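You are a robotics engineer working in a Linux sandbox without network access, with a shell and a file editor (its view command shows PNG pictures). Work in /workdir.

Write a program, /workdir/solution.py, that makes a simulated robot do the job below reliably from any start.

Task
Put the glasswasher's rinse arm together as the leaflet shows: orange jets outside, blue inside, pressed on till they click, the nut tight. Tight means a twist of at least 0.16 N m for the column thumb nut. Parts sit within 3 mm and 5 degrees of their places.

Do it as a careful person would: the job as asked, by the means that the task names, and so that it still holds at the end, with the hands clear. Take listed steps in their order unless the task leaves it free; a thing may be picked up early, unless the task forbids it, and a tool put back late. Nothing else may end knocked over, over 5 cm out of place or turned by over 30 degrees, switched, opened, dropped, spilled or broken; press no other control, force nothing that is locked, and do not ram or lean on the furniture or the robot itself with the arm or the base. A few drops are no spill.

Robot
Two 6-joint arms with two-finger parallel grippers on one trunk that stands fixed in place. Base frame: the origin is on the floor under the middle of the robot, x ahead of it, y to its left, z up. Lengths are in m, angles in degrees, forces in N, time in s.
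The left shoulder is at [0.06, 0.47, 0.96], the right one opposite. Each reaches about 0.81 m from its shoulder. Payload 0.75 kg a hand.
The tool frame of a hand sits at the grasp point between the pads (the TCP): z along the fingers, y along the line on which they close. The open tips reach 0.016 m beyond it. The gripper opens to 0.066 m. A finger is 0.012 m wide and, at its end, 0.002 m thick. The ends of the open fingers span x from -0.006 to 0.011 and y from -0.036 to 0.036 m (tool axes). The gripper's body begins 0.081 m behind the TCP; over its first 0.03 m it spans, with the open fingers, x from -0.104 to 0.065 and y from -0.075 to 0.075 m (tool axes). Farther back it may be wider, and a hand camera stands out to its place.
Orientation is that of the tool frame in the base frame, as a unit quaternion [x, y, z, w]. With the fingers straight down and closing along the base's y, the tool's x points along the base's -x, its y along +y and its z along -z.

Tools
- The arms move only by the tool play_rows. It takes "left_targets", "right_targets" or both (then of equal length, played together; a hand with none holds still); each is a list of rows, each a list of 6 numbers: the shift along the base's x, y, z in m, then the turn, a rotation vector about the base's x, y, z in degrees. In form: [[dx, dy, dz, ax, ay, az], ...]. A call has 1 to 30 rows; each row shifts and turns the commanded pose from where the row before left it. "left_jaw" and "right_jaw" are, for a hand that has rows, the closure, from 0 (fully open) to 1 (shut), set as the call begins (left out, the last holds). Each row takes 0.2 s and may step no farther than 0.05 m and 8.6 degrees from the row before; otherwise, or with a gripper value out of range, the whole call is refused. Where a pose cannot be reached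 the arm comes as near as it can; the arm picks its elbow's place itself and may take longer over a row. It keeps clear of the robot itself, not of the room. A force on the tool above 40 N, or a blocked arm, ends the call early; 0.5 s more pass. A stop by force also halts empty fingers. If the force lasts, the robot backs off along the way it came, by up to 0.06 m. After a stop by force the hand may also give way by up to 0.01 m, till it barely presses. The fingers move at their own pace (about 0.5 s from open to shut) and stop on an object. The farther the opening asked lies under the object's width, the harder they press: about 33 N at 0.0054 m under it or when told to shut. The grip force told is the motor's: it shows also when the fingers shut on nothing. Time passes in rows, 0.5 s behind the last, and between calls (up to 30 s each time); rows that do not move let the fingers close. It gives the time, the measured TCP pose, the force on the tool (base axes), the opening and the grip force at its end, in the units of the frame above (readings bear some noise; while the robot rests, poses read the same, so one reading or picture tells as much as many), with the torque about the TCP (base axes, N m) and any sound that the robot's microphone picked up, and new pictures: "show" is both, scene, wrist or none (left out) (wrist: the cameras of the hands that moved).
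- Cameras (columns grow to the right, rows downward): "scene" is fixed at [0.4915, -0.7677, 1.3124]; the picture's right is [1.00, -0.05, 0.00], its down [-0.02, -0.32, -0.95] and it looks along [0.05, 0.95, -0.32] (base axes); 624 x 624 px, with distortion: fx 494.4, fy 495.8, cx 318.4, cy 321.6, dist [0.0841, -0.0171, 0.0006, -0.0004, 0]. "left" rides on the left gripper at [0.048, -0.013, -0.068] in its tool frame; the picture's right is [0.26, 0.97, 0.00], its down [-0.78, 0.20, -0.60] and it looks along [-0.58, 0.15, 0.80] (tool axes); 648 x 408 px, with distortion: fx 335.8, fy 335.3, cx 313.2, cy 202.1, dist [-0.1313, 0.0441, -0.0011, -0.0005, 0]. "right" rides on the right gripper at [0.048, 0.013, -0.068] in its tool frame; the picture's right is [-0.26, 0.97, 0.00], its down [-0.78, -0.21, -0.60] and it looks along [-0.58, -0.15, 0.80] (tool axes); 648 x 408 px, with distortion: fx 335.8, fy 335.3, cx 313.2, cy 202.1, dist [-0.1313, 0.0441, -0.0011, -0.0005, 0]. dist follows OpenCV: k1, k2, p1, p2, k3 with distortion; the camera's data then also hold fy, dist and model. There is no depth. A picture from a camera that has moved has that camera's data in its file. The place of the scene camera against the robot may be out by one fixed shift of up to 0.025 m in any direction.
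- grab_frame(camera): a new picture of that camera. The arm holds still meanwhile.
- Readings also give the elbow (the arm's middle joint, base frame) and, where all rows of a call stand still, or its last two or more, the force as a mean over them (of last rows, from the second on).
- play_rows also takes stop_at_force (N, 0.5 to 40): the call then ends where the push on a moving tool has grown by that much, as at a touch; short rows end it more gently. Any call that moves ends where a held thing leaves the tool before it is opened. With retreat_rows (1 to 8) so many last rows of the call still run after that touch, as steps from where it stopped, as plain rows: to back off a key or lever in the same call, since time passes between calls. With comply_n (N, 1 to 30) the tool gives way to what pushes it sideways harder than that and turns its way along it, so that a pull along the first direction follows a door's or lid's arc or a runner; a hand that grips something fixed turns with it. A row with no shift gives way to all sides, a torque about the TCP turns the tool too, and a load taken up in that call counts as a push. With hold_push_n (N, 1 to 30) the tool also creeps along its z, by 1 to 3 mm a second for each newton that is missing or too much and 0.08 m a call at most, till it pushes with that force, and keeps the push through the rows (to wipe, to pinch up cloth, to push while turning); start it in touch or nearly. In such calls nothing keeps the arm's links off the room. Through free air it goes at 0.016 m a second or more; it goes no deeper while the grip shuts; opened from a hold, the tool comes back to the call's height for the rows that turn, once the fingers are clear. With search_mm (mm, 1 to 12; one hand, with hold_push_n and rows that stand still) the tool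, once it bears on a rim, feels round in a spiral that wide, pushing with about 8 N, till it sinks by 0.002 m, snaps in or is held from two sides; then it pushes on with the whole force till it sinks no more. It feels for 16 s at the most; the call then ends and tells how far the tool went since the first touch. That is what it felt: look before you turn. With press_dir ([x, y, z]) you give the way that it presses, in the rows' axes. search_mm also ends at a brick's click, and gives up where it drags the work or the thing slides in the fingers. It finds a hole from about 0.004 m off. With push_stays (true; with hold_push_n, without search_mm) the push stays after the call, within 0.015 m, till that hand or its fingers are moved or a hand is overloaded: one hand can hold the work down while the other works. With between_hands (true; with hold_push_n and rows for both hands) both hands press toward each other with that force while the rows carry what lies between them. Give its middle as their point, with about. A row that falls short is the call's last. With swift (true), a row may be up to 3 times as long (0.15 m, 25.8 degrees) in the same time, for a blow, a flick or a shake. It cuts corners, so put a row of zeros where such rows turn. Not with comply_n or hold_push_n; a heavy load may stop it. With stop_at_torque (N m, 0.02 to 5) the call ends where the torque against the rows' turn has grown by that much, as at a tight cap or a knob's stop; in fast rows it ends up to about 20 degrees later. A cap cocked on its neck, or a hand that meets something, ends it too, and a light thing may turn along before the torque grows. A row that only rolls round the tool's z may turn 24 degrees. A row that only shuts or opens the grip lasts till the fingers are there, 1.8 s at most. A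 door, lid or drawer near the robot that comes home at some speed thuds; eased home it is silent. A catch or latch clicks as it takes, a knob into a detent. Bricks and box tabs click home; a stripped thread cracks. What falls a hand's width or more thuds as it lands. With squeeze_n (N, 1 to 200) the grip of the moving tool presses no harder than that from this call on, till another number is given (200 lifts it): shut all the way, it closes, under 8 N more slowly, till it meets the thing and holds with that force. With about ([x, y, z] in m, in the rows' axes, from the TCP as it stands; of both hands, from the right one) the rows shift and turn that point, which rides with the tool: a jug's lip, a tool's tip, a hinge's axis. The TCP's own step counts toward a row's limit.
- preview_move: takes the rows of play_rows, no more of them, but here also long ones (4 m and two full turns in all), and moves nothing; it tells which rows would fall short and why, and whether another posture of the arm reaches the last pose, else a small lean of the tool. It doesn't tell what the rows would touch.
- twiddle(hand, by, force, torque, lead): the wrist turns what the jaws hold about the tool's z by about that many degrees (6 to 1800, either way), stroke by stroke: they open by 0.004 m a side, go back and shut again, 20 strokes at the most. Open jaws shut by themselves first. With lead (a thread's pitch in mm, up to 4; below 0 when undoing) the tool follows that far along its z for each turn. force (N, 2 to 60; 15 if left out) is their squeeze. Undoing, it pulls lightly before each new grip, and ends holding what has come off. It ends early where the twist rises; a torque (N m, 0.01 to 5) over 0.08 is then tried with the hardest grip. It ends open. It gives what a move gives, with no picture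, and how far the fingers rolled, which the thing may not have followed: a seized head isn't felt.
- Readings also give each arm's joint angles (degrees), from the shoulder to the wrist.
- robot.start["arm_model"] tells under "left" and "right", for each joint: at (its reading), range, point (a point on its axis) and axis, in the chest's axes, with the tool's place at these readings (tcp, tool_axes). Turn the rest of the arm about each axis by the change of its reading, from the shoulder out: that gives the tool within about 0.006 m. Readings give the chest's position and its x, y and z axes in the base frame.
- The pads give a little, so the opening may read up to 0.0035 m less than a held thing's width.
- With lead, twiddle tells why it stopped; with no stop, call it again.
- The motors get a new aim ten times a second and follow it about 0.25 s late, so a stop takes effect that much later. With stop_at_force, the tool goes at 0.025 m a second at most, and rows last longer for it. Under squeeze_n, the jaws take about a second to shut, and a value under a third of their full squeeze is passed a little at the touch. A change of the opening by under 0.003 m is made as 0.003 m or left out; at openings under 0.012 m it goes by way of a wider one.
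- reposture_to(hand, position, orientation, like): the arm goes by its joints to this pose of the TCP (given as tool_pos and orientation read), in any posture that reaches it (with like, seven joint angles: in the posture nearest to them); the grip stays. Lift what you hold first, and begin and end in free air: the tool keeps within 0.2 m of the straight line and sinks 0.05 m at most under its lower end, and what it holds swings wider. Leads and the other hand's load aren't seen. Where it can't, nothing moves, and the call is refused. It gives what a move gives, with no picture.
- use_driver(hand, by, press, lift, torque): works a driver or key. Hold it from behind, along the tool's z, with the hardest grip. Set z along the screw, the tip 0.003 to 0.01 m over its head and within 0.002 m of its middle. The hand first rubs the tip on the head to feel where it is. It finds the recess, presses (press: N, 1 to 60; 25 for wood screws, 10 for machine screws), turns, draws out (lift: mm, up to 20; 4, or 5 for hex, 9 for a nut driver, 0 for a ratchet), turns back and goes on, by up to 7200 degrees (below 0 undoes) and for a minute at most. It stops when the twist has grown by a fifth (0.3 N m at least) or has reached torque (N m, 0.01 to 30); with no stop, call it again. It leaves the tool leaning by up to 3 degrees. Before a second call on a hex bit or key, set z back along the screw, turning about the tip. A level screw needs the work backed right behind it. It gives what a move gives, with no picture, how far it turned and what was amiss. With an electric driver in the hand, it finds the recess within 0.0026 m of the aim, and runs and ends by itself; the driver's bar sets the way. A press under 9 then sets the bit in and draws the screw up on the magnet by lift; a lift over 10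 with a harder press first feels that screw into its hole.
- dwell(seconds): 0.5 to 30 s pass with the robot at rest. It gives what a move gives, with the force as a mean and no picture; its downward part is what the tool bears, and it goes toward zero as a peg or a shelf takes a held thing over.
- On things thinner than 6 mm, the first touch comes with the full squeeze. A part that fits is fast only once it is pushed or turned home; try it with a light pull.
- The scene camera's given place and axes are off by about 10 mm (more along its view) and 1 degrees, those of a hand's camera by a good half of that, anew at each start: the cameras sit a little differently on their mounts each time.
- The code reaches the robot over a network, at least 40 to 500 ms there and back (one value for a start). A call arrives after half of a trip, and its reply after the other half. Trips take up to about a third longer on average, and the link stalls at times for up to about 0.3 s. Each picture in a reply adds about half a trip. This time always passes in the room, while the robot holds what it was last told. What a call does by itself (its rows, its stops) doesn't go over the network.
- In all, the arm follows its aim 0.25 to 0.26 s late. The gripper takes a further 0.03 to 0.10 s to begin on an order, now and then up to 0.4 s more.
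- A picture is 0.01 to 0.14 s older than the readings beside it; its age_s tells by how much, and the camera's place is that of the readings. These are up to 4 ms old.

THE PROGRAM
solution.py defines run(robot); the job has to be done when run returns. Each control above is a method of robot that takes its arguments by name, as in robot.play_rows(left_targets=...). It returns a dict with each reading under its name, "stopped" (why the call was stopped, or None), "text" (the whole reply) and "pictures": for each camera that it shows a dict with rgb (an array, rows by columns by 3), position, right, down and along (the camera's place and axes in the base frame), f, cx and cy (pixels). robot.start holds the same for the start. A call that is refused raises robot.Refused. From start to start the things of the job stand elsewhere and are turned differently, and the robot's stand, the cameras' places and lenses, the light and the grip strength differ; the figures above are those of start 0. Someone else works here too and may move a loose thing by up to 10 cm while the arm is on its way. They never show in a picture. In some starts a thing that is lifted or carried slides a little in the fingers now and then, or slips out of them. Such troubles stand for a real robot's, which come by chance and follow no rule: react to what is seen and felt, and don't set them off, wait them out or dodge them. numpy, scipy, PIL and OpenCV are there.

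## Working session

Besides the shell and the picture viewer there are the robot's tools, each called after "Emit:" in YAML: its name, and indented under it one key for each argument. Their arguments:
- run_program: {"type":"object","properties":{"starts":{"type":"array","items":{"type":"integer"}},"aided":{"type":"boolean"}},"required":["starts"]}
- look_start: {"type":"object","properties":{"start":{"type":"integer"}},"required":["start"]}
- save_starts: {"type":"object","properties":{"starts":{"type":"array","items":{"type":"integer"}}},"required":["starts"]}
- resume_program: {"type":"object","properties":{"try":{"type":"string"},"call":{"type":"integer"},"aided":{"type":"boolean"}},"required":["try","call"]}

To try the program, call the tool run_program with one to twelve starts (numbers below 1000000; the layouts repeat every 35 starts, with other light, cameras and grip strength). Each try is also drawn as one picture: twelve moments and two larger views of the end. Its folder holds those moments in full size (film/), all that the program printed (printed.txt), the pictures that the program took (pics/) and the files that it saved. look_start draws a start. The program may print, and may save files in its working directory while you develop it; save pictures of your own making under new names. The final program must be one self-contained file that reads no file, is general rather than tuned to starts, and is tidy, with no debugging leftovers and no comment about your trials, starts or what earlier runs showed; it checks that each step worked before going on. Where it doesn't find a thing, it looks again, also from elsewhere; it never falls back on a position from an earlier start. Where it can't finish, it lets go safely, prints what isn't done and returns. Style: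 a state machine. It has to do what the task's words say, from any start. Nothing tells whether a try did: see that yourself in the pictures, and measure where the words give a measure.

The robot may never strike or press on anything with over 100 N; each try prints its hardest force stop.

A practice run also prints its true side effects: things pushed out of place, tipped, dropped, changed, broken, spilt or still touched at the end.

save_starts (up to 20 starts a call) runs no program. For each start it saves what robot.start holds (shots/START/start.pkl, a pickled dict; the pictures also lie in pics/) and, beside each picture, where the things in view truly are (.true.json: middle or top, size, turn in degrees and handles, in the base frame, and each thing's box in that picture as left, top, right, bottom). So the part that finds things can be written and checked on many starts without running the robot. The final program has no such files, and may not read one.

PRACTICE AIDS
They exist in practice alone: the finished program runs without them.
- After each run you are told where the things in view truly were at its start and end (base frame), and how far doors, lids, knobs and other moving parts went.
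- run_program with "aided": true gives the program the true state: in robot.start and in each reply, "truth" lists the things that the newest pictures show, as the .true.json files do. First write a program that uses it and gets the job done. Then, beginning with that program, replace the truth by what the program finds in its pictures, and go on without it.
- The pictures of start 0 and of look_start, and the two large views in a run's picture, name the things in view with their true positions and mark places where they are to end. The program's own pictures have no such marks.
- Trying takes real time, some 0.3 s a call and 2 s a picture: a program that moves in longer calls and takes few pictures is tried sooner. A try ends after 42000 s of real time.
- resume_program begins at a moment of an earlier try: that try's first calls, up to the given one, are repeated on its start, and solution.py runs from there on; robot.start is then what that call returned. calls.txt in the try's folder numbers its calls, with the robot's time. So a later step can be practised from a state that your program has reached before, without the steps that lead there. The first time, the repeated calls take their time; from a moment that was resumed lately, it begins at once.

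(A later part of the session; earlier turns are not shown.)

View /workdir/dev/leaf0.png

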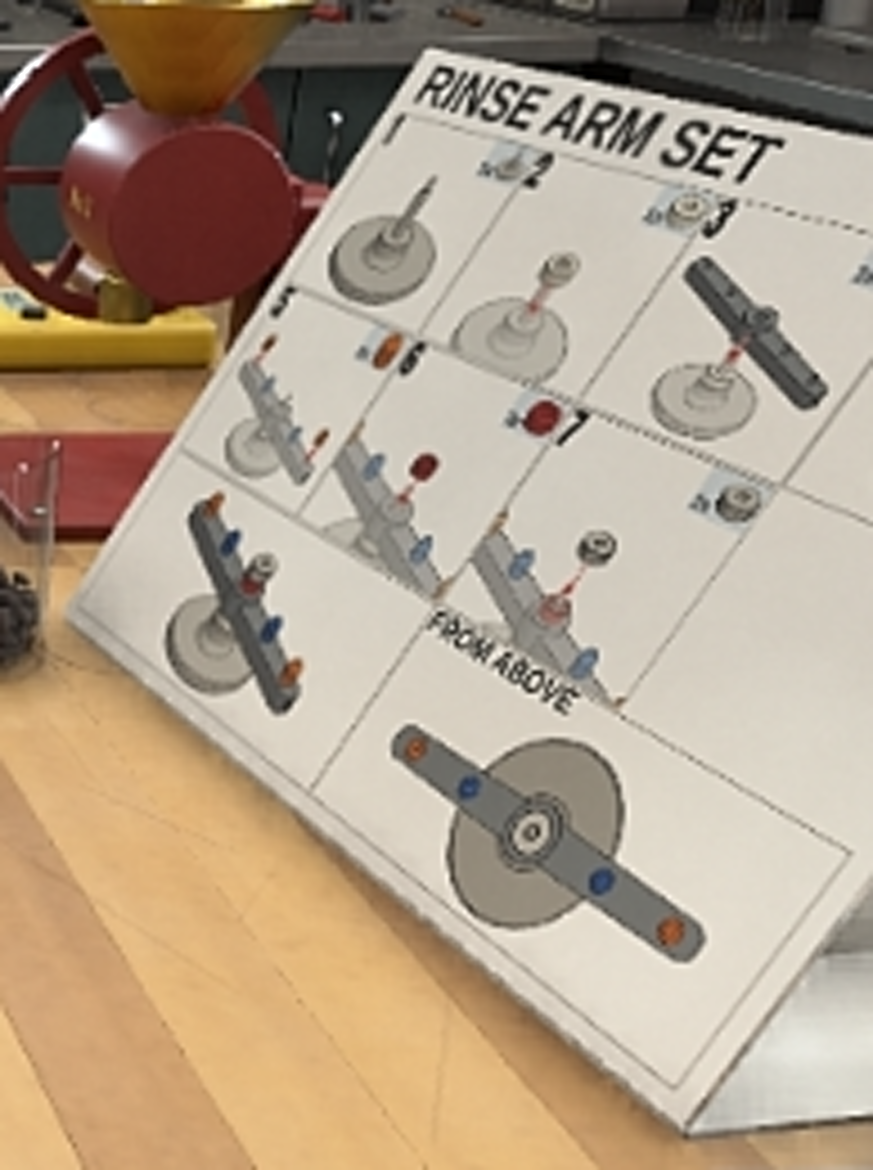

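```bash
cd /workdir; sed -n 150,420p dev/tab.txt | grep -v "parts board" | cut -c1-120
```

```text
   rinse arm          (0.588, -0.004, 0.925) [0.292, 0.042, 0.027] -102.0 0 [0.912, 0.939]
   rinse column       (0.372, 0.18, 0.96) [0.128, 0.128, 0.097] 76.0 0 [0.912, 1.009]
   rinse jet          (0.419, -0.084, 0.92) [0.016, 0.016, 0.02] -164.0 90 [0.912, 0.928]
   rinse jet          (0.444, -0.141, 0.908) [0.016, 0.016, 0.02] -12.0 90 [0.9, 0.916]
   rinse jet          (0.486, 0.263, 0.92) [0.016, 0.016, 0.02] 7.0 90 [0.912, 0.928]
== 15 cam [-0.8532 -0.4353  2.1759] L [0.2842, 0.0511, 1.1295] R [0.3245, -0.3079, 1.1314]
   bearing ring       (0.331, -0.099, 0.914) [0.034, 0.034, 0.012] 15.0 31 [0.898, 0.929]
   column thumb nut   (0.462, -0.278, 0.907) [0.03, 0.03, 0.015] 64.0 0 [0.9, 0.915]
   rinse arm          (0.543, -0.184, 0.925) [0.292, 0.042, 0.027] 95.0 0 [0.912, 0.939]
   rinse column       (0.362, 0.031, 0.96) [0.128, 0.128, 0.097] 114.0 0 [0.912, 1.009]
   rinse jet          (0.35, -0.208, 0.92) [0.016, 0.016, 0.02] 148.0 90 [0.912, 0.928]
   rinse jet          (0.377, -0.164, 0.92) [0.016, 0.016, 0.02] -133.0 90 [0.912, 0.928]
   rinse jet          (0.388, 0.27, 0.92) [0.016, 0.016, 0.02] 17.0 90 [0.912, 0.928]
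   rinse jet          (0.473, 0.175, 0.92) [0.016, 0.016, 0.02] -147.0 90 [0.912, 0.928]
   thrust collar      (0.521, 0.157, 0.917) [0.026, 0.026, 0.01] -62.0 0 [0.912, 0.922]
== 16 cam [-0.189  -0.4172  2.238 ] L [0.2696, 0.6349, 1.1246] R [0.2998, -0.1882, 1.156]
   bearing ring       (0.533, 0.238, 0.918) [0.034, 0.034, 0.012] 22.0 0 [0.912, 0.924]
   column thumb nut   (0.408, -0.216, 0.907) [0.03, 0.03, 0.015] 66.0 0 [0.9, 0.915]
   rinse arm          (0.592, 0.144, 0.925) [0.292, 0.042, 0.027] 89.0 0 [0.912, 0.939]
   rinse column       (0.405, 0.078, 0.96) [0.128, 0.128, 0.097] -47.0 0 [0.912, 1.009]
   rinse jet          (0.375, 0.302, 0.92) [0.016, 0.016, 0.02] 103.0 90 [0.912, 0.928]
   rinse jet          (0.394, -0.115, 0.92) [0.016, 0.016, 0.02] 71.0 90 [0.912, 0.928]
   rinse jet          (0.44, 0.277, 0.92) [0.016, 0.016, 0.02] 39.0 90 [0.912, 0.928]
   rinse jet          (0.532, -0.192, 0.92) [0.016, 0.016, 0.02] 175.0 90 [0.912, 0.928]
   thrust collar      (0.532, -0.026, 0.917) [0.026, 0.026, 0.01] -116.0 0 [0.912, 0.922]
== 17 cam [-0.3341 -0.4535  2.1104] L [0.2954, 0.1947, 1.1305] R [0.2803, -0.0705, 1.1295]
   bearing ring       (0.396, 0.322, 0.918) [0.034, 0.034, 0.012] -1.0 0 [0.912, 0.924]
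   column thumb nut   (0.515, -0.085, 0.919) [0.03, 0.03, 0.015] 178.0 0 [0.912, 0.927]
   rinse arm          (0.526, 0.159, 0.925) [0.292, 0.042, 0.027] 88.0 0 [0.912, 0.939]
   rinse column       (0.403, 0.139, 0.96) [0.128, 0.128, 0.097] -10.0 0 [0.912, 1.009]
   rinse jet          (0.363, -0.085, 0.92) [0.016, 0.016, 0.02] 150.0 90 [0.912, 0.928]
   rinse jet          (0.368, -0.017, 0.92) [0.016, 0.016, 0.02] -180.0 90 [0.912, 0.928]
   rinse jet          (0.372, 0.364, 0.92) [0.016, 0.016, 0.02] -65.0 90 [0.912, 0.928]
   rinse jet          (0.467, 0.257, 0.92) [0.016, 0.016, 0.02] 94.0 90 [0.912, 0.928]
   thrust collar      (0.562, -0.055, 0.917) [0.026, 0.026, 0.01] 150.0 0 [0.912, 0.922]
== 18 cam [ 0.08   -0.3817  2.2094] L [0.2591, 0.1293, 1.13] R [0.2708, -0.1006, 1.1302]
   bearing ring       (0.36, 0.39, 0.918) [0.034, 0.034, 0.012] 143.0 0 [0.912, 0.924]
   column thumb nut   (0.385, -0.042, 0.919) [0.03, 0.03, 0.015] -54.0 0 [0.912, 0.927]
   rinse arm          (0.57, 0.182, 0.925) [0.292, 0.042, 0.027] 94.0 0 [0.912, 0.939]
   rinse column       (0.379, 0.124, 0.96) [0.128, 0.128, 0.097] 163.0 0 [0.912, 1.009]
   rinse jet          (0.382, -0.185, 0.908) [0.016, 0.016, 0.02] -65.0 90 [0.9, 0.916]
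   rinse jet          (0.417, 0.285, 0.92) [0.016, 0.016, 0.02] -163.0 90 [0.912, 0.928]
   rinse jet          (0.498, 0.395, 0.92) [0.016, 0.016, 0.02] 159.0 90 [0.912, 0.928]
   rinse jet          (0.499, -0.027, 0.92) [0.016, 0.016, 0.02] -158.0 90 [0.912, 0.928]
   thrust collar      (0.573, -0.038, 0.917) [0.026, 0.026, 0.01] 23.0 0 [0.912, 0.922]
== 19 cam [ 0.2423 -0.4862  2.0026] L [0.3037, 0.182, 1.1308] R [0.2805, -0.0686, 1.13]
   bearing ring       (0.473, 0.365, 0.918) [0.034, 0.034, 0.012] -63.0 0 [0.912, 0.924]
   column thumb nut   (0.349, -0.067, 0.919) [0.03, 0.03, 0.015] 110.0 0 [0.912, 0.927]
   rinse arm          (0.579, 0.138, 0.925) [0.292, 0.042, 0.027] -100.0 0 [0.912, 0.939]
   rinse column       (0.408, 0.143, 0.96) [0.128, 0.128, 0.097] 123.0 0 [0.912, 1.009]
   rinse jet          (0.409, 0.315, 0.92) [0.016, 0.016, 0.02] -175.0 90 [0.912, 0.928]
   rinse jet          (0.43, 0.4, 0.92) [0.016, 0.016, 0.02] -16.0 90 [0.912, 0.928]
   rinse jet          (0.483, 0.0, 0.92) [0.016, 0.016, 0.02] -168.0 90 [0.912, 0.928]
   rinse jet          (0.515, -0.181, 0.91) [0.016, 0.016, 0.02] -100.0 0 [0.9, 0.92]
   thrust collar      (0.4, 0.015, 0.917) [0.026, 0.026, 0.01] -90.0 0 [0.912, 0.922]
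== 20 cam [-0.5711 -0.4443  2.1634] L [0.2701, 0.6347, 1.1266] R [0.303, -0.1824, 1.1297]
   bearing ring       (0.523, 0.261, 0.918) [0.034, 0.034, 0.012] -158.0 0 [0.912, 0.924]
   column thumb nut   (0.373, -0.23, 0.919) [0.03, 0.03, 0.015] 85.0 0 [0.912, 0.927]
   rinse arm          (0.585, 0.189, 0.925) [0.292, 0.042, 0.027] -92.0 0 [0.912, 0.939]
   rinse column       (0.422, 0.038, 0.96) [0.128, 0.128, 0.097] -90.0 0 [0.912, 1.009]
   rinse jet          (0.407, -0.143, 0.92) [0.016, 0.016, 0.02] -67.0 90 [0.912, 0.928]
   rinse jet          (0.476, -0.112, 0.92) [0.016, 0.016, 0.02] 174.0 90 [0.912, 0.928]
   thrust collar      (0.411, -0.068, 0.917) [0.026, 0.026, 0.01] -41.0 0 [0.912, 0.922]
== 21 cam [-0.0778 -1.5628  1.5246] L [0.3002, 0.188, 1.1304] R [0.2808, -0.0684, 1.1296]
   bearing ring       (0.485, 0.068, 0.918) [0.034, 0.034, 0.012] -162.0 0 [0.912, 0.924]
   column thumb nut   (0.411, -0.004, 0.919) [0.03, 0.03, 0.015] -37.0 0 [0.912, 0.927]
   rinse arm          (0.548, 0.19, 0.925) [0.292, 0.042, 0.027] -90.0 0 [0.912, 0.939]
   rinse column       (0.345, 0.198, 0.96) [0.128, 0.128, 0.097] 83.0 0 [0.912, 1.009]
   rinse jet          (0.325, 0.456, 0.91) [0.016, 0.016, 0.02] 149.0 180 [0.9, 0.92]
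   rinse jet          (0.393, -0.138, 0.908) [0.016, 0.016, 0.02] 90.0 90 [0.9, 0.916]
   rinse jet          (0.436, 0.349, 0.92) [0.016, 0.016, 0.02] -178.0 90 [0.912, 0.928]
   rinse jet          (0.453, -0.15, 0.908) [0.016, 0.016, 0.02] 20.0 90 [0.9, 0.916]
   thrust collar      (0.496, 0.169, 0.917) [0.026, 0.026, 0.01] 31.0 0 [0.912, 0.922]
== 22 cam [ 0.0813 -1.0721  1.7715] L [0.2753, 0.0881, 1.1288] R [0.2602, -0.1242, 1.1292]
   bearing ring       (0.501, 0.368, 0.918) [0.034, 0.034, 0.012] -26.0 0 [0.912, 0.924]
   column thumb nut   (0.461, -0.141, 0.919) [0.03, 0.03, 0.015] 119.0 0 [0.912, 0.927]
   rinse arm          (0.62, 0.173, 0.925) [0.292, 0.042, 0.027] 92.0 0 [0.912, 0.939]
   rinse column       (0.48, 0.14, 0.96) [0.128, 0.128, 0.097] -90.0 0 [0.912, 1.009]
   rinse jet          (0.414, -0.107, 0.92) [0.016, 0.016, 0.02] 75.0 90 [0.912, 0.928]
   rinse jet          (0.524, -0.175, 0.908) [0.016, 0.016, 0.02] -141.0 90 [0.9, 0.916]
   rinse jet          (0.543, 0.282, 0.92) [0.016, 0.016, 0.02] -119.0 90 [0.912, 0.928]
   thrust collar      (0.541, 0.033, 0.917) [0.026, 0.026, 0.01] 45.0 0 [0.912, 0.922]
== 23 cam [-0.0934 -0.4357  2.1088] L [0.3005, 0.1874, 1.1302] R [0.284, -0.0537, 1.1295]
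   column thumb nut   (0.503, -0.121, 0.907) [0.03, 0.03, 0.015] 70.0 0 [0.9, 0.915]
   rinse arm          (0.559, 0.282, 0.925) [0.292, 0.042, 0.027] -87.0 0 [0.912, 0.939]
   rinse column       (0.353, 0.191, 0.96) [0.128, 0.128, 0.097] -60.0 0 [0.912, 1.009]
   rinse jet          (0.403, 0.371, 0.92) [0.016, 0.016, 0.02] 128.0 90 [0.91, 0.93]
   rinse jet          (0.449, 0.035, 0.92) [0.016, 0.016, 0.02] -148.0 90 [0.91, 0.93]
   rinse jet          (0.489, -0.019, 0.92) [0.016, 0.016, 0.02] -107.0 90 [0.91, 0.93]
   rinse jet          (0.491, 0.178, 0.92) [0.016, 0.016, 0.02] 132.0 90 [0.91, 0.93]
   thrust collar      (0.332, 0.037, 0.911) [0.026, 0.026, 0.01] -14.0 33 [0.899, 0.924]
== 24 cam [ 0.1444 -1.0855  1.1674] L [0.2837, 0.2121, 1.1692] R [0.3008, -0.4692, 1.1571]
   bearing ring       (0.448, 0.476, 0.918) [0.034, 0.034, 0.012] -130.0 0 [0.912, 0.924]
   column thumb nut   (0.456, -0.061, 0.91) [0.03, 0.03, 0.015] -113.0 28 [0.894, 0.926]
   rinse arm          (0.578, 0.278, 0.925) [0.292, 0.042, 0.027] -89.0 0 [0.912, 0.939]
   rinse column       (0.344, 0.237, 0.96) [0.128, 0.128, 0.097] 103.0 0 [0.912, 1.009]
   rinse jet          (0.384, 0.107, 0.92) [0.016, 0.016, 0.02] -134.0 90 [0.912, 0.928]
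   rinse jet          (0.464, -0.008, 0.92) [0.016, 0.016, 0.02] 152.0 90 [0.912, 0.928]
   rinse jet          (0.478, 0.377, 0.92) [0.016, 0.016, 0.02] 146.0 90 [0.912, 0.928]
   rinse jet          (0.508, 0.481, 0.92) [0.016, 0.016, 0.02] -102.0 90 [0.912, 0.928]
   thrust collar      (0.473, 0.121, 0.917) [0.026, 0.026, 0.01] 115.0 0 [0.912, 0.922]
== 25 cam [ 0.1845 -1.2022  1.2205] L [0.2833, 0.0565, 1.1298] R [0.2903, -0.2019, 1.1304]
   bearing ring       (0.451, 0.33, 0.918) [0.034, 0.034, 0.012] -175.0 0 [0.912, 0.924]
   column thumb nut   (0.412, -0.172, 0.919) [0.03, 0.03, 0.015] -50.0 0 [0.912, 0.927]
   rinse arm          (0.593, 0.078, 0.925) [0.292, 0.042, 0.027] -94.0 0 [0.912, 0.939]
   rinse column       (0.429, 0.033, 0.96) [0.128, 0.128, 0.097] -85.0 0 [0.912, 1.009]
   rinse jet          (0.368, -0.122, 0.92) [0.016, 0.016, 0.02] 135.0 90 [0.912, 0.928]
   rinse jet          (0.467, 0.287, 0.92) [0.016, 0.016, 0.02] 114.0 90 [0.912, 0.928]
   rinse jet          (0.474, -0.138, 0.92) [0.016, 0.016, 0.02] 162.0 90 [0.912, 0.928]
   rinse jet          (0.499, 0.185, 0.92) [0.016, 0.016, 0.02] 172.0 90 [0.912, 0.928]
   thrust collar      (0.579, -0.182, 0.917) [0.026, 0.026, 0.01] -106.0 0 [0.912, 0.922]
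== 26 cam [-0.0333 -0.5673  1.8959] L [0.312, 0.1667, 1.1303] R [0.2687, -0.1062, 1.1297]
   bearing ring       (0.565, 0.391, 0.918) [0.034, 0.034, 0.012] -163.0 0 [0.912, 0.924]
   column thumb nut   (0.571, -0.118, 0.914) [0.03, 0.03, 0.015] 178.0 90 [0.896, 0.933]
   rinse arm          (0.592, 0.187, 0.925) [0.292, 0.042, 0.027] -90.0 0 [0.912, 0.939]
   rinse column       (0.462, 0.186, 0.96) [0.128, 0.128, 0.097] -120.0 0 [0.912, 1.009]
   rinse jet          (0.468, -0.14, 0.908) [0.016, 0.016, 0.02] 76.0 90 [0.9, 0.916]
   rinse jet          (0.473, -0.079, 0.92) [0.016, 0.016, 0.02] 162.0 90 [0.912, 0.928]
   rinse jet          (0.474, 0.365, 0.92) [0.016, 0.016, 0.02] 139.0 90 [0.912, 0.928]
   thrust collar      (0.602, 0.001, 0.917) [0.026, 0.026, 0.01] 100.0 0 [0.912, 0.922]
== 27 cam [-0.2189 -1.1993  1.2671] L [0.2645, 0.1165, 1.1302] R [0.2786, -0.0759, 1.1296]
   column thumb nut   (0.363, -0.174, 0.907) [0.03, 0.03, 0.015] -51.0 0 [0.9, 0.915]
   rinse arm          (0.587, 0.266, 0.925) [0.292, 0.042, 0.027] 96.0 0 [0.912, 0.939]
   rinse column       (0.354, 0.142, 0.96) [0.128, 0.128, 0.097] -136.0 0 [0.912, 1.009]
   rinse jet          (0.497, -0.001, 0.92) [0.016, 0.016, 0.02] -34.0 90 [0.912, 0.928]
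   rinse jet          (0.502, -0.166, 0.908) [0.016, 0.016, 0.02] -52.0 90 [0.9, 0.916]
   rinse jet          (0.518, 0.295, 0.92) [0.016, 0.016, 0.02] -28.0 90 [0.912, 0.928]
   thrust collar      (0.62, 0.069, 0.905) [0.026, 0.026, 0.01] -15.0 180 [0.9, 0.91]
== 28 cam [-0.0201 -0.8093  2.1437] L [0.2615, 0.1242, 1.1299] R [0.2817, -0.064, 1.1295]
   column thumb nut   (0.361, -0.097, 0.919) [0.03, 0.03, 0.015] 52.0 0 [0.912, 0.927]
   rinse arm          (0.589, 0.123, 0.925) [0.292, 0.042, 0.027] -89.0 0 [0.912, 0.939]
   rinse column       (0.387, 0.142, 0.96) [0.128, 0.128, 0.097] 103.0 0 [0.912, 1.009]
   rinse jet          (0.357, -0.012, 0.92) [0.016, 0.016, 0.02] 10.0 90 [0.912, 0.928]
   rinse jet          (0.447, -0.01, 0.92) [0.016, 0.016, 0.02] -76.0 90 [0.912, 0.928]
   rinse jet          (0.455, 0.284, 0.92) [0.016, 0.016, 0.02] 62.0 90 [0.912, 0.928]
   rinse jet          (0.519, 0.265, 0.92) [0.016, 0.016, 0.02] 1.0 90 [0.912, 0.928]
   thrust collar      (0.501, 0.162, 0.917) [0.026, 0.026, 0.01] -42.0 0 [0.912, 0.922]
== 29 cam [ 0.0913 -0.8101  2.015 ] L [0.3197, 0.2706, 1.1311] R [0.3009, -0.4696, 1.1573]
   bearing ring       (0.555, 0.366, 0.918) [0.034, 0.034, 0.012] 179.0 0 [0.912, 0.924]
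   column thumb nut   (0.364, -0.036, 0.919) [0.03, 0.03, 0.015] -2.0 0 [0.912, 0.927]
   rinse arm          (0.588, 0.143, 0.925) [0.292, 0.042, 0.027] 80.0 0 [0.912, 0.939]
   rinse column       (0.361, 0.247, 0.96) [0.128, 0.128, 0.097] 125.0 0 [0.912, 1.009]
   rinse jet          (0.393, 0.003, 0.92) [0.016, 0.016, 0.02] 167.0 90 [0.912, 0.928]
   rinse jet          (0.442, 0.391, 0.92) [0.016, 0.016, 0.02] -90.0 90 [0.912, 0.928]
   rinse jet          (0.501, 0.373, 0.92) [0.016, 0.016, 0.02] 126.0 90 [0.912, 0.928]
   rinse jet          (0.534, -0.041, 0.92) [0.016, 0.016, 0.02] -167.0 90 [0.912, 0.928]
   thrust collar      (0.604, 0.362, 0.912) [0.026, 0.026, 0.01] -125.0 45 [0.896, 0.929]
== 30 cam [-1.0101 -0.7371  2.1071] L [0.2713, 0.0997, 1.1299] R [0.2586, -0.1295, 1.1305]
   bearing ring       (0.4, 0.265, 0.918) [0.034, 0.034, 0.012] -90.0 0 [0.912, 0.924]
   column thumb nut   (0.453, -0.178, 0.907) [0.03, 0.03, 0.015] -21.0 0 [0.9, 0.915]
   rinse arm          (0.548, 0.14, 0.925) [0.292, 0.042, 0.027] -90.0 0 [0.912, 0.939]
   rinse column       (0.415, 0.117, 0.96) [0.128, 0.128, 0.097] -64.0 0 [0.912, 1.009]
   rinse jet          (0.366, 0.358, 0.92) [0.016, 0.016, 0.02] -69.0 90 [0.912, 0.928]
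   rinse jet          (0.392, -0.148, 0.92) [0.016, 0.016, 0.02] -123.0 90 [0.912, 0.928]
   rinse jet          (0.485, 0.298, 0.92) [0.016, 0.016, 0.02] 133.0 90 [0.912, 0.928]
   rinse jet          (0.52, -0.097, 0.92) [0.016, 0.016, 0.02] 141.0 90 [0.912, 0.928]
   thrust collar      (0.606, 0.023, 0.912) [0.026, 0.026, 0.01] -103.0 37 [0.898, 0.925]
== 31 cam [ 0.2994 -1.1563  1.4491] L [0.2578, 0.6493, 1.1241] R [0.3085, -0.1731, 1.1306]
   bearing ring       (0.337, 0.352, 0.915) [0.034, 0.034, 0.012] 52.0 40 [0.895, 0.935]
   column thumb nut   (0.518, -0.109, 0.919) [0.03, 0.03, 0.015] -122.0 0 [0.912, 0.927]
   rinse arm          (0.548, 0.14, 0.925) [0.292, 0.042, 0.027] -90.0 0 [0.912, 0.939]
   rinse column       (0.38, 0.15, 0.96) [0.128, 0.128, 0.097] 180.0 0 [0.912, 1.009]
   rinse jet          (0.449, -0.195, 0.908) [0.016, 0.016, 0.02] 64.0 90 [0.9, 0.916]
   rinse jet          (0.483, 0.296, 0.92) [0.016, 0.016, 0.02] -154.0 90 [0.91, 0.93]
   rinse jet          (0.505, -0.169, 0.908) [0.016, 0.016, 0.02] -36.0 90 [0.9, 0.916]
   rinse jet          (0.591, 0.256, 0.92) [0.016, 0.016, 0.02] -96.0 90 [0.91, 0.93]
   thrust collar      (0.608, 0.082, 0.911) [0.026, 0.026, 0.01] -61.0 33 [0.897, 0.925]
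== 32 cam [-0.0574 -1.8866  2.0362] L [0.269, 0.1071, 1.1301] R [0.2708, -0.1009, 1.1298]
   bearing ring       (0.334, 0.336, 0.914) [0.034, 0.034, 0.012] -102.0 32 [0.898, 0.93]
   column thumb nut   (0.41, -0.046, 0.919) [0.03, 0.03, 0.015] 99.0 0 [0.912, 0.927]
   rinse arm          (0.532, 0.241, 0.925) [0.292, 0.042, 0.027] -93.0 0 [0.912, 0.939]
   rinse column       (0.325, 0.13, 0.958) [0.128, 0.128, 0.097] -152.0 10 [0.895, 1.021]
   rinse jet          (0.357, -0.141, 0.92) [0.016, 0.016, 0.02] 138.0 90 [0.91, 0.93]
   rinse jet          (0.434, -0.137, 0.92) [0.016, 0.016, 0.02] 91.0 90 [0.91, 0.93]
   rinse jet          (0.449, 0.384, 0.92) [0.016, 0.016, 0.02] 156.0 90 [0.91, 0.93]
   rinse jet          (0.468, 0.262, 0.92) [0.016, 0.016, 0.02] 165.0 90 [0.91, 0.93]
   thrust collar      (0.458, 0.144, 0.917) [0.026, 0.026, 0.01] 124.0 0 [0.912, 0.922]
== 33 cam [ 0.1527 -1.0149  1.6398] L [0.3036, 0.1822, 1.1295] R [0.2828, -0.0587, 1.1285]
   bearing ring       (0.543, 0.372, 0.918) [0.034, 0.034, 0.012] 24.0 0 [0.912, 0.924]
   column thumb nut   (0.531, -0.08, 0.919) [0.03, 0.03, 0.015] 172.0 0 [0.912, 0.927]
   rinse arm          (0.548, 0.14, 0.925) [0.292, 0.042, 0.027] -90.0 0 [0.912, 0.939]
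   rinse column       (0.43, 0.14, 0.96) [0.128, 0.128, 0.097] -90.0 0 [0.912, 1.009]
   rinse jet          (0.352, -0.005, 0.92) [0.016, 0.016, 0.02] 158.0 90 [0.912, 0.928]
   rinse jet          (0.426, -0.054, 0.92) [0.016, 0.016, 0.02] -128.0 90 [0.912, 0.928]
   rinse jet          (0.463, 0.255, 0.92) [0.016, 0.016, 0.02] 161.0 90 [0.912, 0.928]
   rinse jet          (0.486, 0.386, 0.92) [0.016, 0.016, 0.02] 129.0 90 [0.912, 0.928]
   thrust collar      (0.332, -0.069, 0.911) [0.026, 0.026, 0.01] 129.0 33 [0.897, 0.925]
== 34 cam [-0.0819 -1.59    1.7623] L [0.3006, 0.4706, 1.157] R [0.3026, -0.1825, 1.1298]
   bearing ring       (0.421, -0.025, 0.918) [0.034, 0.034, 0.012] 179.0 0 [0.912, 0.924]
   column thumb nut   (0.486, -0.111, 0.919) [0.03, 0.03, 0.015] -161.0 0 [0.912, 0.927]
   rinse arm          (0.614, -0.158, 0.925) [0.292, 0.042, 0.027] 89.0 0 [0.912, 0.939]
   rinse column       (0.48, 0.09, 0.96) [0.128, 0.128, 0.097] -90.0 0 [0.912, 1.009]
   rinse jet          (0.456, 0.235, 0.92) [0.016, 0.016, 0.02] 137.0 90 [0.912, 0.928]
   rinse jet          (0.492, -0.189, 0.92) [0.016, 0.016, 0.02] -115.0 90 [0.912, 0.928]
   rinse jet          (0.525, -0.217, 0.908) [0.016, 0.016, 0.02] -151.0 90 [0.9, 0.916]
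   rinse jet          (0.572, 0.202, 0.92) [0.016, 0.016, 0.02] -163.0 90 [0.912, 0.928]
   thrust collar      (0.387, -0.179, 0.913) [0.026, 0.026, 0.01] 23.0 50 [0.897, 0.928]
== 35 cam [-0.004  -0.4382  2.1993] L [0.2412, 0.6664, 1.1258] R [0.2762, -0.0829, 1.1299]
   bearing ring       (0.511, 0.366, 0.918) [0.034, 0.034, 0.012] 12.0 0 [0.912, 0.924]
   column thumb nut   (0.471, -0.076, 0.919) [0.03, 0.03, 0.015] 46.0 0 [0.912, 0.927]
   rinse arm          (0.611, 0.361, 0.927) [0.292, 0.042, 0.027] -87.0 1 [0.912, 0.942]
   rinse column       (0.453, 0.128, 0.96) [0.128, 0.128, 0.097] -112.0 0 [0.912, 1.009]
   rinse jet          (0.404, 0.337, 0.92) [0.016, 0.016, 0.02] 66.0 90 [0.912, 0.928]
   rinse jet          (0.455, -0.12, 0.92) [0.016, 0.016, 0.02] -22.0 90 [0.912, 0.928]
   rinse jet          (0.461, 0.279, 0.92) [0.016, 0.016, 0.02] 124.0 90 [0.912, 0.928]
   rinse jet          (0.516, -0.19, 0.908) [0.016, 0.016, 0.02] 16.0 90 [0.9, 0.916]
   thrust collar      (0.386, -0.012, 0.913) [0.026, 0.026, 0.01] -166.0 47 [0.898, 0.927]
== 36 cam [-5.0000e-04 -1.1121e+00  1.5116e+00] L [0.2583, 0.6487, 1.1236] R [0.2582, -0.1301, 1.1307]
   bearing ring       (0.603, 0.208, 0.915) [0.034, 0.034, 0.012] -1.0 37 [0.9, 0.93]
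   column thumb nut   (0.451, -0.058, 0.919) [0.03, 0.03, 0.015] -96.0 0 [0.912, 0.927]
   rinse arm          (0.548, 0.09, 0.925) [0.292, 0.042, 0.027] -90.0 0 [0.912, 0.939]
   rinse column       (0.349, 0.091, 0.96) [0.128, 0.128, 0.097] -131.0 0 [0.912, 1.009]
   rinse jet          (0.402, -0.102, 0.92) [0.016, 0.016, 0.02] 151.0 90 [0.91, 0.93]
   rinse jet          (0.472, 0.225, 0.92) [0.016, 0.016, 0.02] 120.0 90 [0.91, 0.93]
   rinse jet          (0.491, 0.084, 0.92) [0.016, 0.016, 0.02] -111.0 90 [0.91, 0.93]
   rinse jet          (0.534, -0.15, 0.92) [0.016, 0.016, 0.02] 108.0 90 [0.91, 0.93]
   thrust collar      (0.4, -0.035, 0.917) [0.026, 0.026, 0.01] -90.0 0 [0.912, 0.922]
== 37 cam [ 0.1569 -0.9048  2.1053] L [0.2677, 0.1105, 1.129] R [0.2729, -0.0939, 1.1284]
   bearing ring       (0.395, 0.351, 0.918) [0.034, 0.034, 0.012] -38.0 0 [0.912, 0.924]
   column thumb nut   (0.437, -0.195, 0.907) [0.03, 0.03, 0.015] -110.0 0 [0.9, 0.915]
   rinse arm          (0.548, 0.14, 0.925) [0.292, 0.042, 0.027] -90.0 0 [0.912, 0.939]
   rinse column       (0.43, 0.14, 0.96) [0.128, 0.128, 0.097] -90.0 0 [0.912, 1.009]
   rinse jet          (0.359, 0.408, 0.92) [0.016, 0.016, 0.02] 29.0 90 [0.912, 0.928]
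   rinse jet          (0.399, -0.03, 0.92) [0.016, 0.016, 0.02] -71.0 90 [0.912, 0.928]
   rinse jet          (0.451, 0.265, 0.92) [0.016, 0.016, 0.02] -169.0 90 [0.912, 0.928]
   rinse jet          (0.481, -0.2, 0.908) [0.016, 0.016, 0.02] 76.0 90 [0.9, 0.916]
   thrust collar      (0.333, -0.147, 0.912) [0.026, 0.026, 0.01] 144.0 35 [0.897, 0.926]
== 38 cam [ 0.0567 -0.8721  1.2702] L [0.278, 0.0778, 1.1285] R [0.2661, -0.112, 1.129]
   bearing ring       (0.427, 0.394, 0.918) [0.034, 0.034, 0.012] 165.0 0 [0.912, 0.924]
   column thumb nut   (0.449, -0.207, 0.907) [0.03, 0.03, 0.015] 30.0 0 [0.9, 0.915]
   rinse arm          (0.556, 0.161, 0.925) [0.292, 0.042, 0.027] -84.0 0 [0.912, 0.939]
   rinse column       (0.43, 0.14, 0.96) [0.128, 0.128, 0.097] -90.0 0 [0.912, 1.009]
   rinse jet          (0.379, -0.131, 0.92) [0.016, 0.016, 0.02] -96.0 90 [0.91, 0.93]
   rinse jet          (0.417, 0.255, 0.92) [0.016, 0.016, 0.02] -15.0 90 [0.909, 0.931]
   rinse jet          (0.433, 0.347, 0.92) [0.016, 0.016, 0.02] 175.0 90 [0.91, 0.93]
   rinse jet          (0.501, -0.174, 0.908) [0.016, 0.016, 0.02] -166.0 90 [0.9, 0.916]
   thrust collar      (0.344, -0.026, 0.917) [0.026, 0.026, 0.01] 143.0 0 [0.912, 0.922]
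== 39 cam [-0.9161 -0.4426  1.9624] L [0.2754, 0.0884, 1.1297] R [0.2733, -0.0938, 1.1299]
   bearing ring       (0.416, 0.367, 0.918) [0.034, 0.034, 0.012] -93.0 0 [0.912, 0.924]
   column thumb nut   (0.492, -0.207, 0.907) [0.03, 0.03, 0.015] -57.0 0 [0.9, 0.915]
   rinse arm          (0.598, 0.14, 0.925) [0.292, 0.042, 0.027] -90.0 0 [0.912, 0.939]
   rinse column       (0.458, 0.146, 0.96) [0.128, 0.128, 0.097] -35.0 0 [0.912, 1.009]
   rinse jet          (0.397, -0.112, 0.92) [0.016, 0.016, 0.02] 165.0 90 [0.912, 0.928]
   rinse jet          (0.399, -0.164, 0.908) [0.016, 0.016, 0.02] 109.0 90 [0.9, 0.916]
   rinse jet          (0.445, 0.286, 0.92) [0.016, 0.016, 0.02] 137.0 90 [0.912, 0.928]
   rinse jet          (0.485, 0.269, 0.92) [0.016, 0.016, 0.02] 11.0 90 [0.912, 0.928]
   thrust collar      (0.515, 0.025, 0.917) [0.026, 0.026, 0.01] -133.0 0 [0.912, 0.922]
```

```bash
cd /workdir; python3 -c "
import cv2,pickle,numpy as np
ims=[]
for s in range(1,13):
    st=pickle.load(open(f'shots/{s}/start.pkl','rb'))
    im=st['pictures']['scene']['rgb'][:,:,::-1].copy()
    im=cv2.resize(im,(480,480),interpolation=cv2.INTER_AREA)
    cv2.putText(im,str(s),(5,25),0,1,(0,255,255),2)
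    ims.append(im)
cv2.imwrite('dev/m.png',np.vstack([np.hstack(ims[i:i+4]) for i in range(0,12,4)]))
"
```

```text
(no output)
```

View /workdir/dev/m.png

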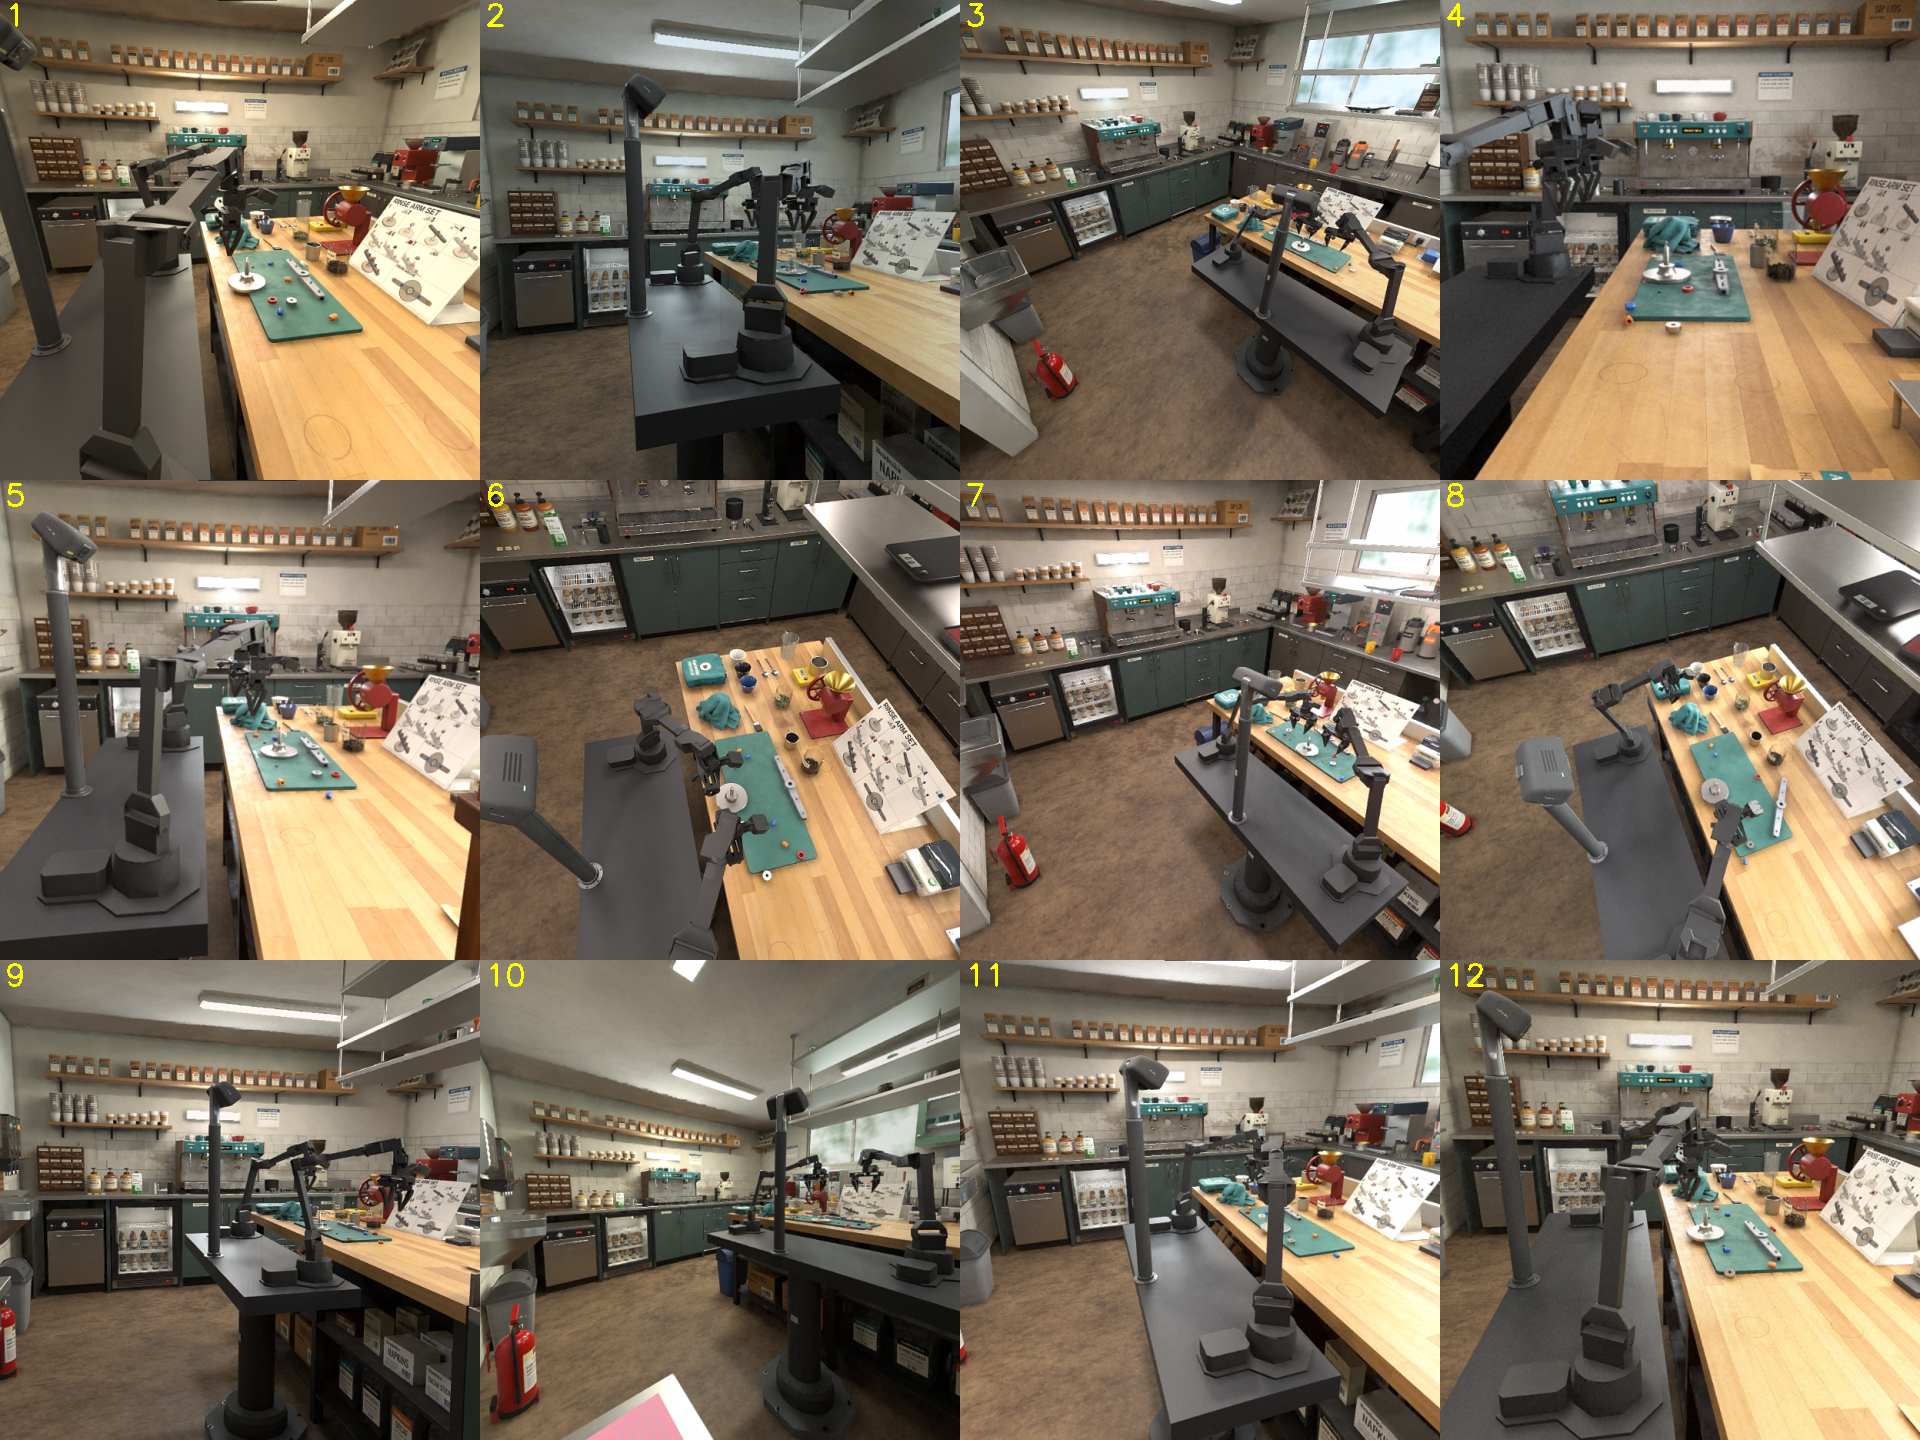

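```bash
cd /workdir; cat > solution.py <<'E'
import numpy as np, os, sys, pickle, time
from scipy.spatial.transform import Rotation as Rot
def run(robot):
    print(os.getcwd(), __file__, sys.version, os.cpu_count())
    print([k for k in dir(robot) if not k.startswith('_')])
    st=robot.start
    print(st.get('truth'))
    last={'r':st}
    def go(h,p,R,show='none'):
        r=last['r']
        p0=np.array(r[h+'_tool_pos']); R0=Rot.from_quat(r[h+'_orientation'])
        d=np.array(p)-p0; a=np.degrees((R*R0.inv()).as_rotvec())
        n=int(max(1,np.ceil(max(np.linalg.norm(d)/0.03,np.linalg.norm(a)/6))))
        rows=[list(np.r_[d,a]/n)]*n
        t=time.time()
        r=robot.play_rows(**{h+'_targets':rows},show=show)
        last['r']=r
        p1=np.array(r[h+'_tool_pos']); R1=Rot.from_quat(r[h+'_orientation'])
        print(h,'n',n,'err',np.round((p1-p)*1000,1),np.round(np.degrees((R1*R.inv()).as_rotvec()),2),r['stopped'],r[h+'_force'],r['clock'],round(time.time()-t,2))
        return r
    D=Rot.from_matrix([[-1,0,0],[0,1,0],[0,0,-1]])
    Y=lambda a:Rot.from_euler('y',a,degrees=True)
    Z=lambda a:Rot.from_euler('z',a,degrees=True)
    r=go('left',[0.44,0.128,1.08],D,'wrist'); print(r['text'])
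    r=go('left',[0.44,0.128,1.08],D)
    r=go('left',[0.44,0.128,1.08],D)
    r=go('left',[0.44,0.128,1.035],D,'wrist')
    r=go('left',[0.38,0.16,1.0],Z(-25)*Y(-25)*D,'wrist')
    r=go('left',[0.40,0.279,1.05],D)
    r=go('left',[0.461,0.279,0.95],D,'wrist')
    r=go('left',[0.404,0.337,0.95],D,'wrist')
    r=go('left',[0.511,0.366,0.95],D,'wrist')
    r=go('left',[0.60,0.361,0.97],D,'wrist')
    r=go('left',[0.60,0.45,0.97],D,'wrist')
    r=go('left',[0.55,0.36,1.0],Y(-25)*D,'wrist')
    r=go('left',[0.45,0.36,1.1],D)
    r=go('right',[0.386,-0.012,0.97],Z(30)*Y(-10)*D,'wrist')
    r=go('right',[0.471,-0.076,0.96],Z(30)*D,'wrist')
    r=go('right',[0.455,-0.12,0.95],D,'wrist')
    r=go('right',[0.516,-0.19,0.94],D,'wrist')
    r=go('right',[0.55,-0.1,1.15],Z(25)*Y(-40)*D,'wrist')
    r=go('right',[0.62,-0.05,1.12],Z(15)*Y(-45)*D,'both'); print(r['text']); print(r['truth'])
    print(robot.preview_move(right_targets=[[0.3,0,0,0,0,0]]))
    print({k:v for k,v in robot.grab_frame(camera='left').items() if k!='pictures'})
E
```

```text
(no output)
```

Emit:
run_program:
  starts: [0]
  aided: true

```text
start 0: the program ran to its end; ended at 34 s after 21 calls; force stops 0; side effects: none; picture: runs/004_start0/film.png
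truly, at the start (base frame, m): rinse column middle [0.453, 0.128, 0.96], turned -112.0 degrees; bearing ring middle [0.511, 0.366, 0.918], turned 12.0 degrees; rinse arm middle [0.611, 0.361, 0.927], turned -87.0 degrees; thrust collar middle [0.386, -0.012, 0.913], turned -166.0 degrees; rinse jet middle [0.516, -0.19, 0.908], turned 16.0 degrees; rinse jet middle [0.461, 0.279, 0.92], turned 124.0 degrees; rinse jet middle [0.455, -0.12, 0.92], turned -22.0 degrees; rinse jet middle [0.404, 0.337, 0.92], turned 66.0 degrees; column thumb nut middle [0.471, -0.076, 0.919], turned 46.0 degrees; rinse parts board middle [0.52, 0.14, 0.909], turned -90.0 degrees
truly, at the end (base frame, m): rinse column middle [0.453, 0.128, 0.96], turned -112.0 degrees; bearing ring middle [0.511, 0.366, 0.918], turned 12.0 degrees; rinse arm middle [0.612, 0.369, 0.927], turned -88.0 degrees; thrust collar middle [0.386, -0.012, 0.913], turned -166.0 degrees; rinse jet middle [0.516, -0.19, 0.908], turned 16.0 degrees; rinse jet middle [0.46, 0.28, 0.92], turned 143.0 degrees; rinse jet middle [0.455, -0.122, 0.92], turned -85.0 degrees; rinse jet middle [0.403, 0.339, 0.92], turned 112.0 degrees; column thumb nut middle [0.472, -0.075, 0.919], turned 53.0 degrees; teal t-shirt middle [0.448, 0.584, 0.932], its own corners (two of the hem, then the upper outer ends) [[0.369, 0.579, 0.901], [0.441, 0.589, 0.901], [0.498, 0.486, 0.901], [0.393, 0.661, 0.901]], the middle of its top edge [0.532, 0.562, 0.905], 20% lying open; bench brush middle [0.6, 0.52, 0.907], turned -82.0 degrees; rinse parts board middle [0.52, 0.14, 0.909], turned -90.0 degrees; cup of grounds middle [0.72, 0.33, 0.933], turned -90.0 degrees; roasted bean jar middle [0.76, 0.2, 0.95], turned -90.0 degrees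; new lot bean jar middle [0.77, 0.58, 0.95], turned -90.0 degrees; rinse arm leaflet middle [0.944, 0.037, 1.033], turned -82.0 degrees
: 'taken', 'taken': '', 'truth': [{'name': 'rinse column', 'centre': [0.453, 0.128, 0.96], 'size': [0.128, 0.128, 0.097], 'yaw': -112.0, 'tilt': 0, 'foot_top_z': [0.912, 1.009]}, {'name': 'bearing ring', 'centre': [0.511, 0.366, 0.918], 'size': [0.034, 0.034, 0.012], 'yaw': 12.0, 'tilt': 0, 'foot_top_z': [0.912, 0.924]}, {'name': 'rinse arm', 'centre': [0.612, 0.369, 0.927], 'size': [0.292, 0.042, 0.027], 'yaw': -88.0, 'tilt': 1, 'foot_top_z': [0.912, 0.942]}, {'name': 'thrust collar', 'centre': [0.386, -0.012, 0.913], 'size': [0.026, 0.026, 0.01], 'yaw': -166.0, 'tilt': 47, 'foot_top_z': [0.898, 0.927]}, {'name': 'rinse jet', 'centre': [0.516, -0.19, 0.908], 'size': [0.016, 0.016, 0.02], 'yaw': 16.0, 'tilt': 90, 'foot_top_z': [0.9, 0.916]}, {'name': 'rinse jet', 'centre': [0.46, 0.28, 0.92], 'size': [0.016, 0.016, 0.02], 'yaw': 143.0, 'tilt': 90, 'foot_top_z': [0.91, 0.93]}, {'name': 'rinse jet', 'centre': [0.455, -0.122, 0.92], 'size': [0.016, 0.016, 0.02], 'yaw': -85.0, 'tilt': 90, 'foot_top_z': [0.91, 0.93]}, {'name': 'rinse jet', 'centre': [0.403, 0.339, 0.92], 'size': [0.016, 0.016, 0.02], 'yaw': 112.0, 'tilt': 90, 'foot_top_z': [0.91, 0.93]}, {'name': 'column thumb nut', 'centre': [0.472, -0.075, 0.919], 'size': [0.03, 0.03, 0.015], 'yaw': 53.0, 'tilt': 0, 'foot_top_z': [0.912, 0.927]}, {'name': 'teal t-shirt', 'centre': [0.448, 0.584, 0.932], 'corners': [[0.347, 0.635, 0.904], [0.496, 0.467, 0.908], [0.547, 0.55, 0.902], [0.377, 0.684, 0.904]], 'top_z': 1.011, 'own_corners': [[0.369, 0.579, 0.901], [0.441, 0.589, 0.901], [0.498, 0.486, 0.901], [0.393, 0.661, 0.901]], 'lies_open': 0.2, 'neck': [0.532, 0.562, 0.905]}, {'name': 'bench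 brush', 'centre': [0.6, 0.52, 0.907], 'size': [0.17, 0.032, 0.014], 'yaw': -82.0, 'tilt': 0, 'foot_top_z': [0.9, 0.914]}, {'name': 'rinse parts board', 'centre': [0.52, 0.14, 0.909], 'size': [0.58, 0.255, 0.019], 'yaw': -90.0, 'tilt': 0, 'foot_top_z': [0.9, 0.919]}, {'name': 'cup of grounds', 'centre': [0.72, 0.33, 0.933], 'size': [0.06, 0.057, 0.065], 'yaw': -90.0, 'tilt': 0, 'foot_top_z': [0.9, 0.965]}, {'name': 'roasted bean jar', 'centre': [0.76, 0.2, 0.95], 'size': [0.08, 0.08, 0.1], 'yaw': -90.0, 'tilt': 0, 'foot_top_z': [0.9, 1.0]}, {'name': 'new lot bean jar', 'centre': [0.77, 0.58, 0.95], 'size': [0.08, 0.08, 0.1], 'yaw': -90.0, 'tilt': 0, 'foot_top_z': [0.9, 1.0]}, {'name': 'rinse arm leaflet', 'centre': [0.944, 0.037, 1.033], 'size': [0.42, 0.193, 0.265], 'yaw': -82.0, 'tilt': 0, 'foot_top_z': [0.9, 1.165]}]}
```

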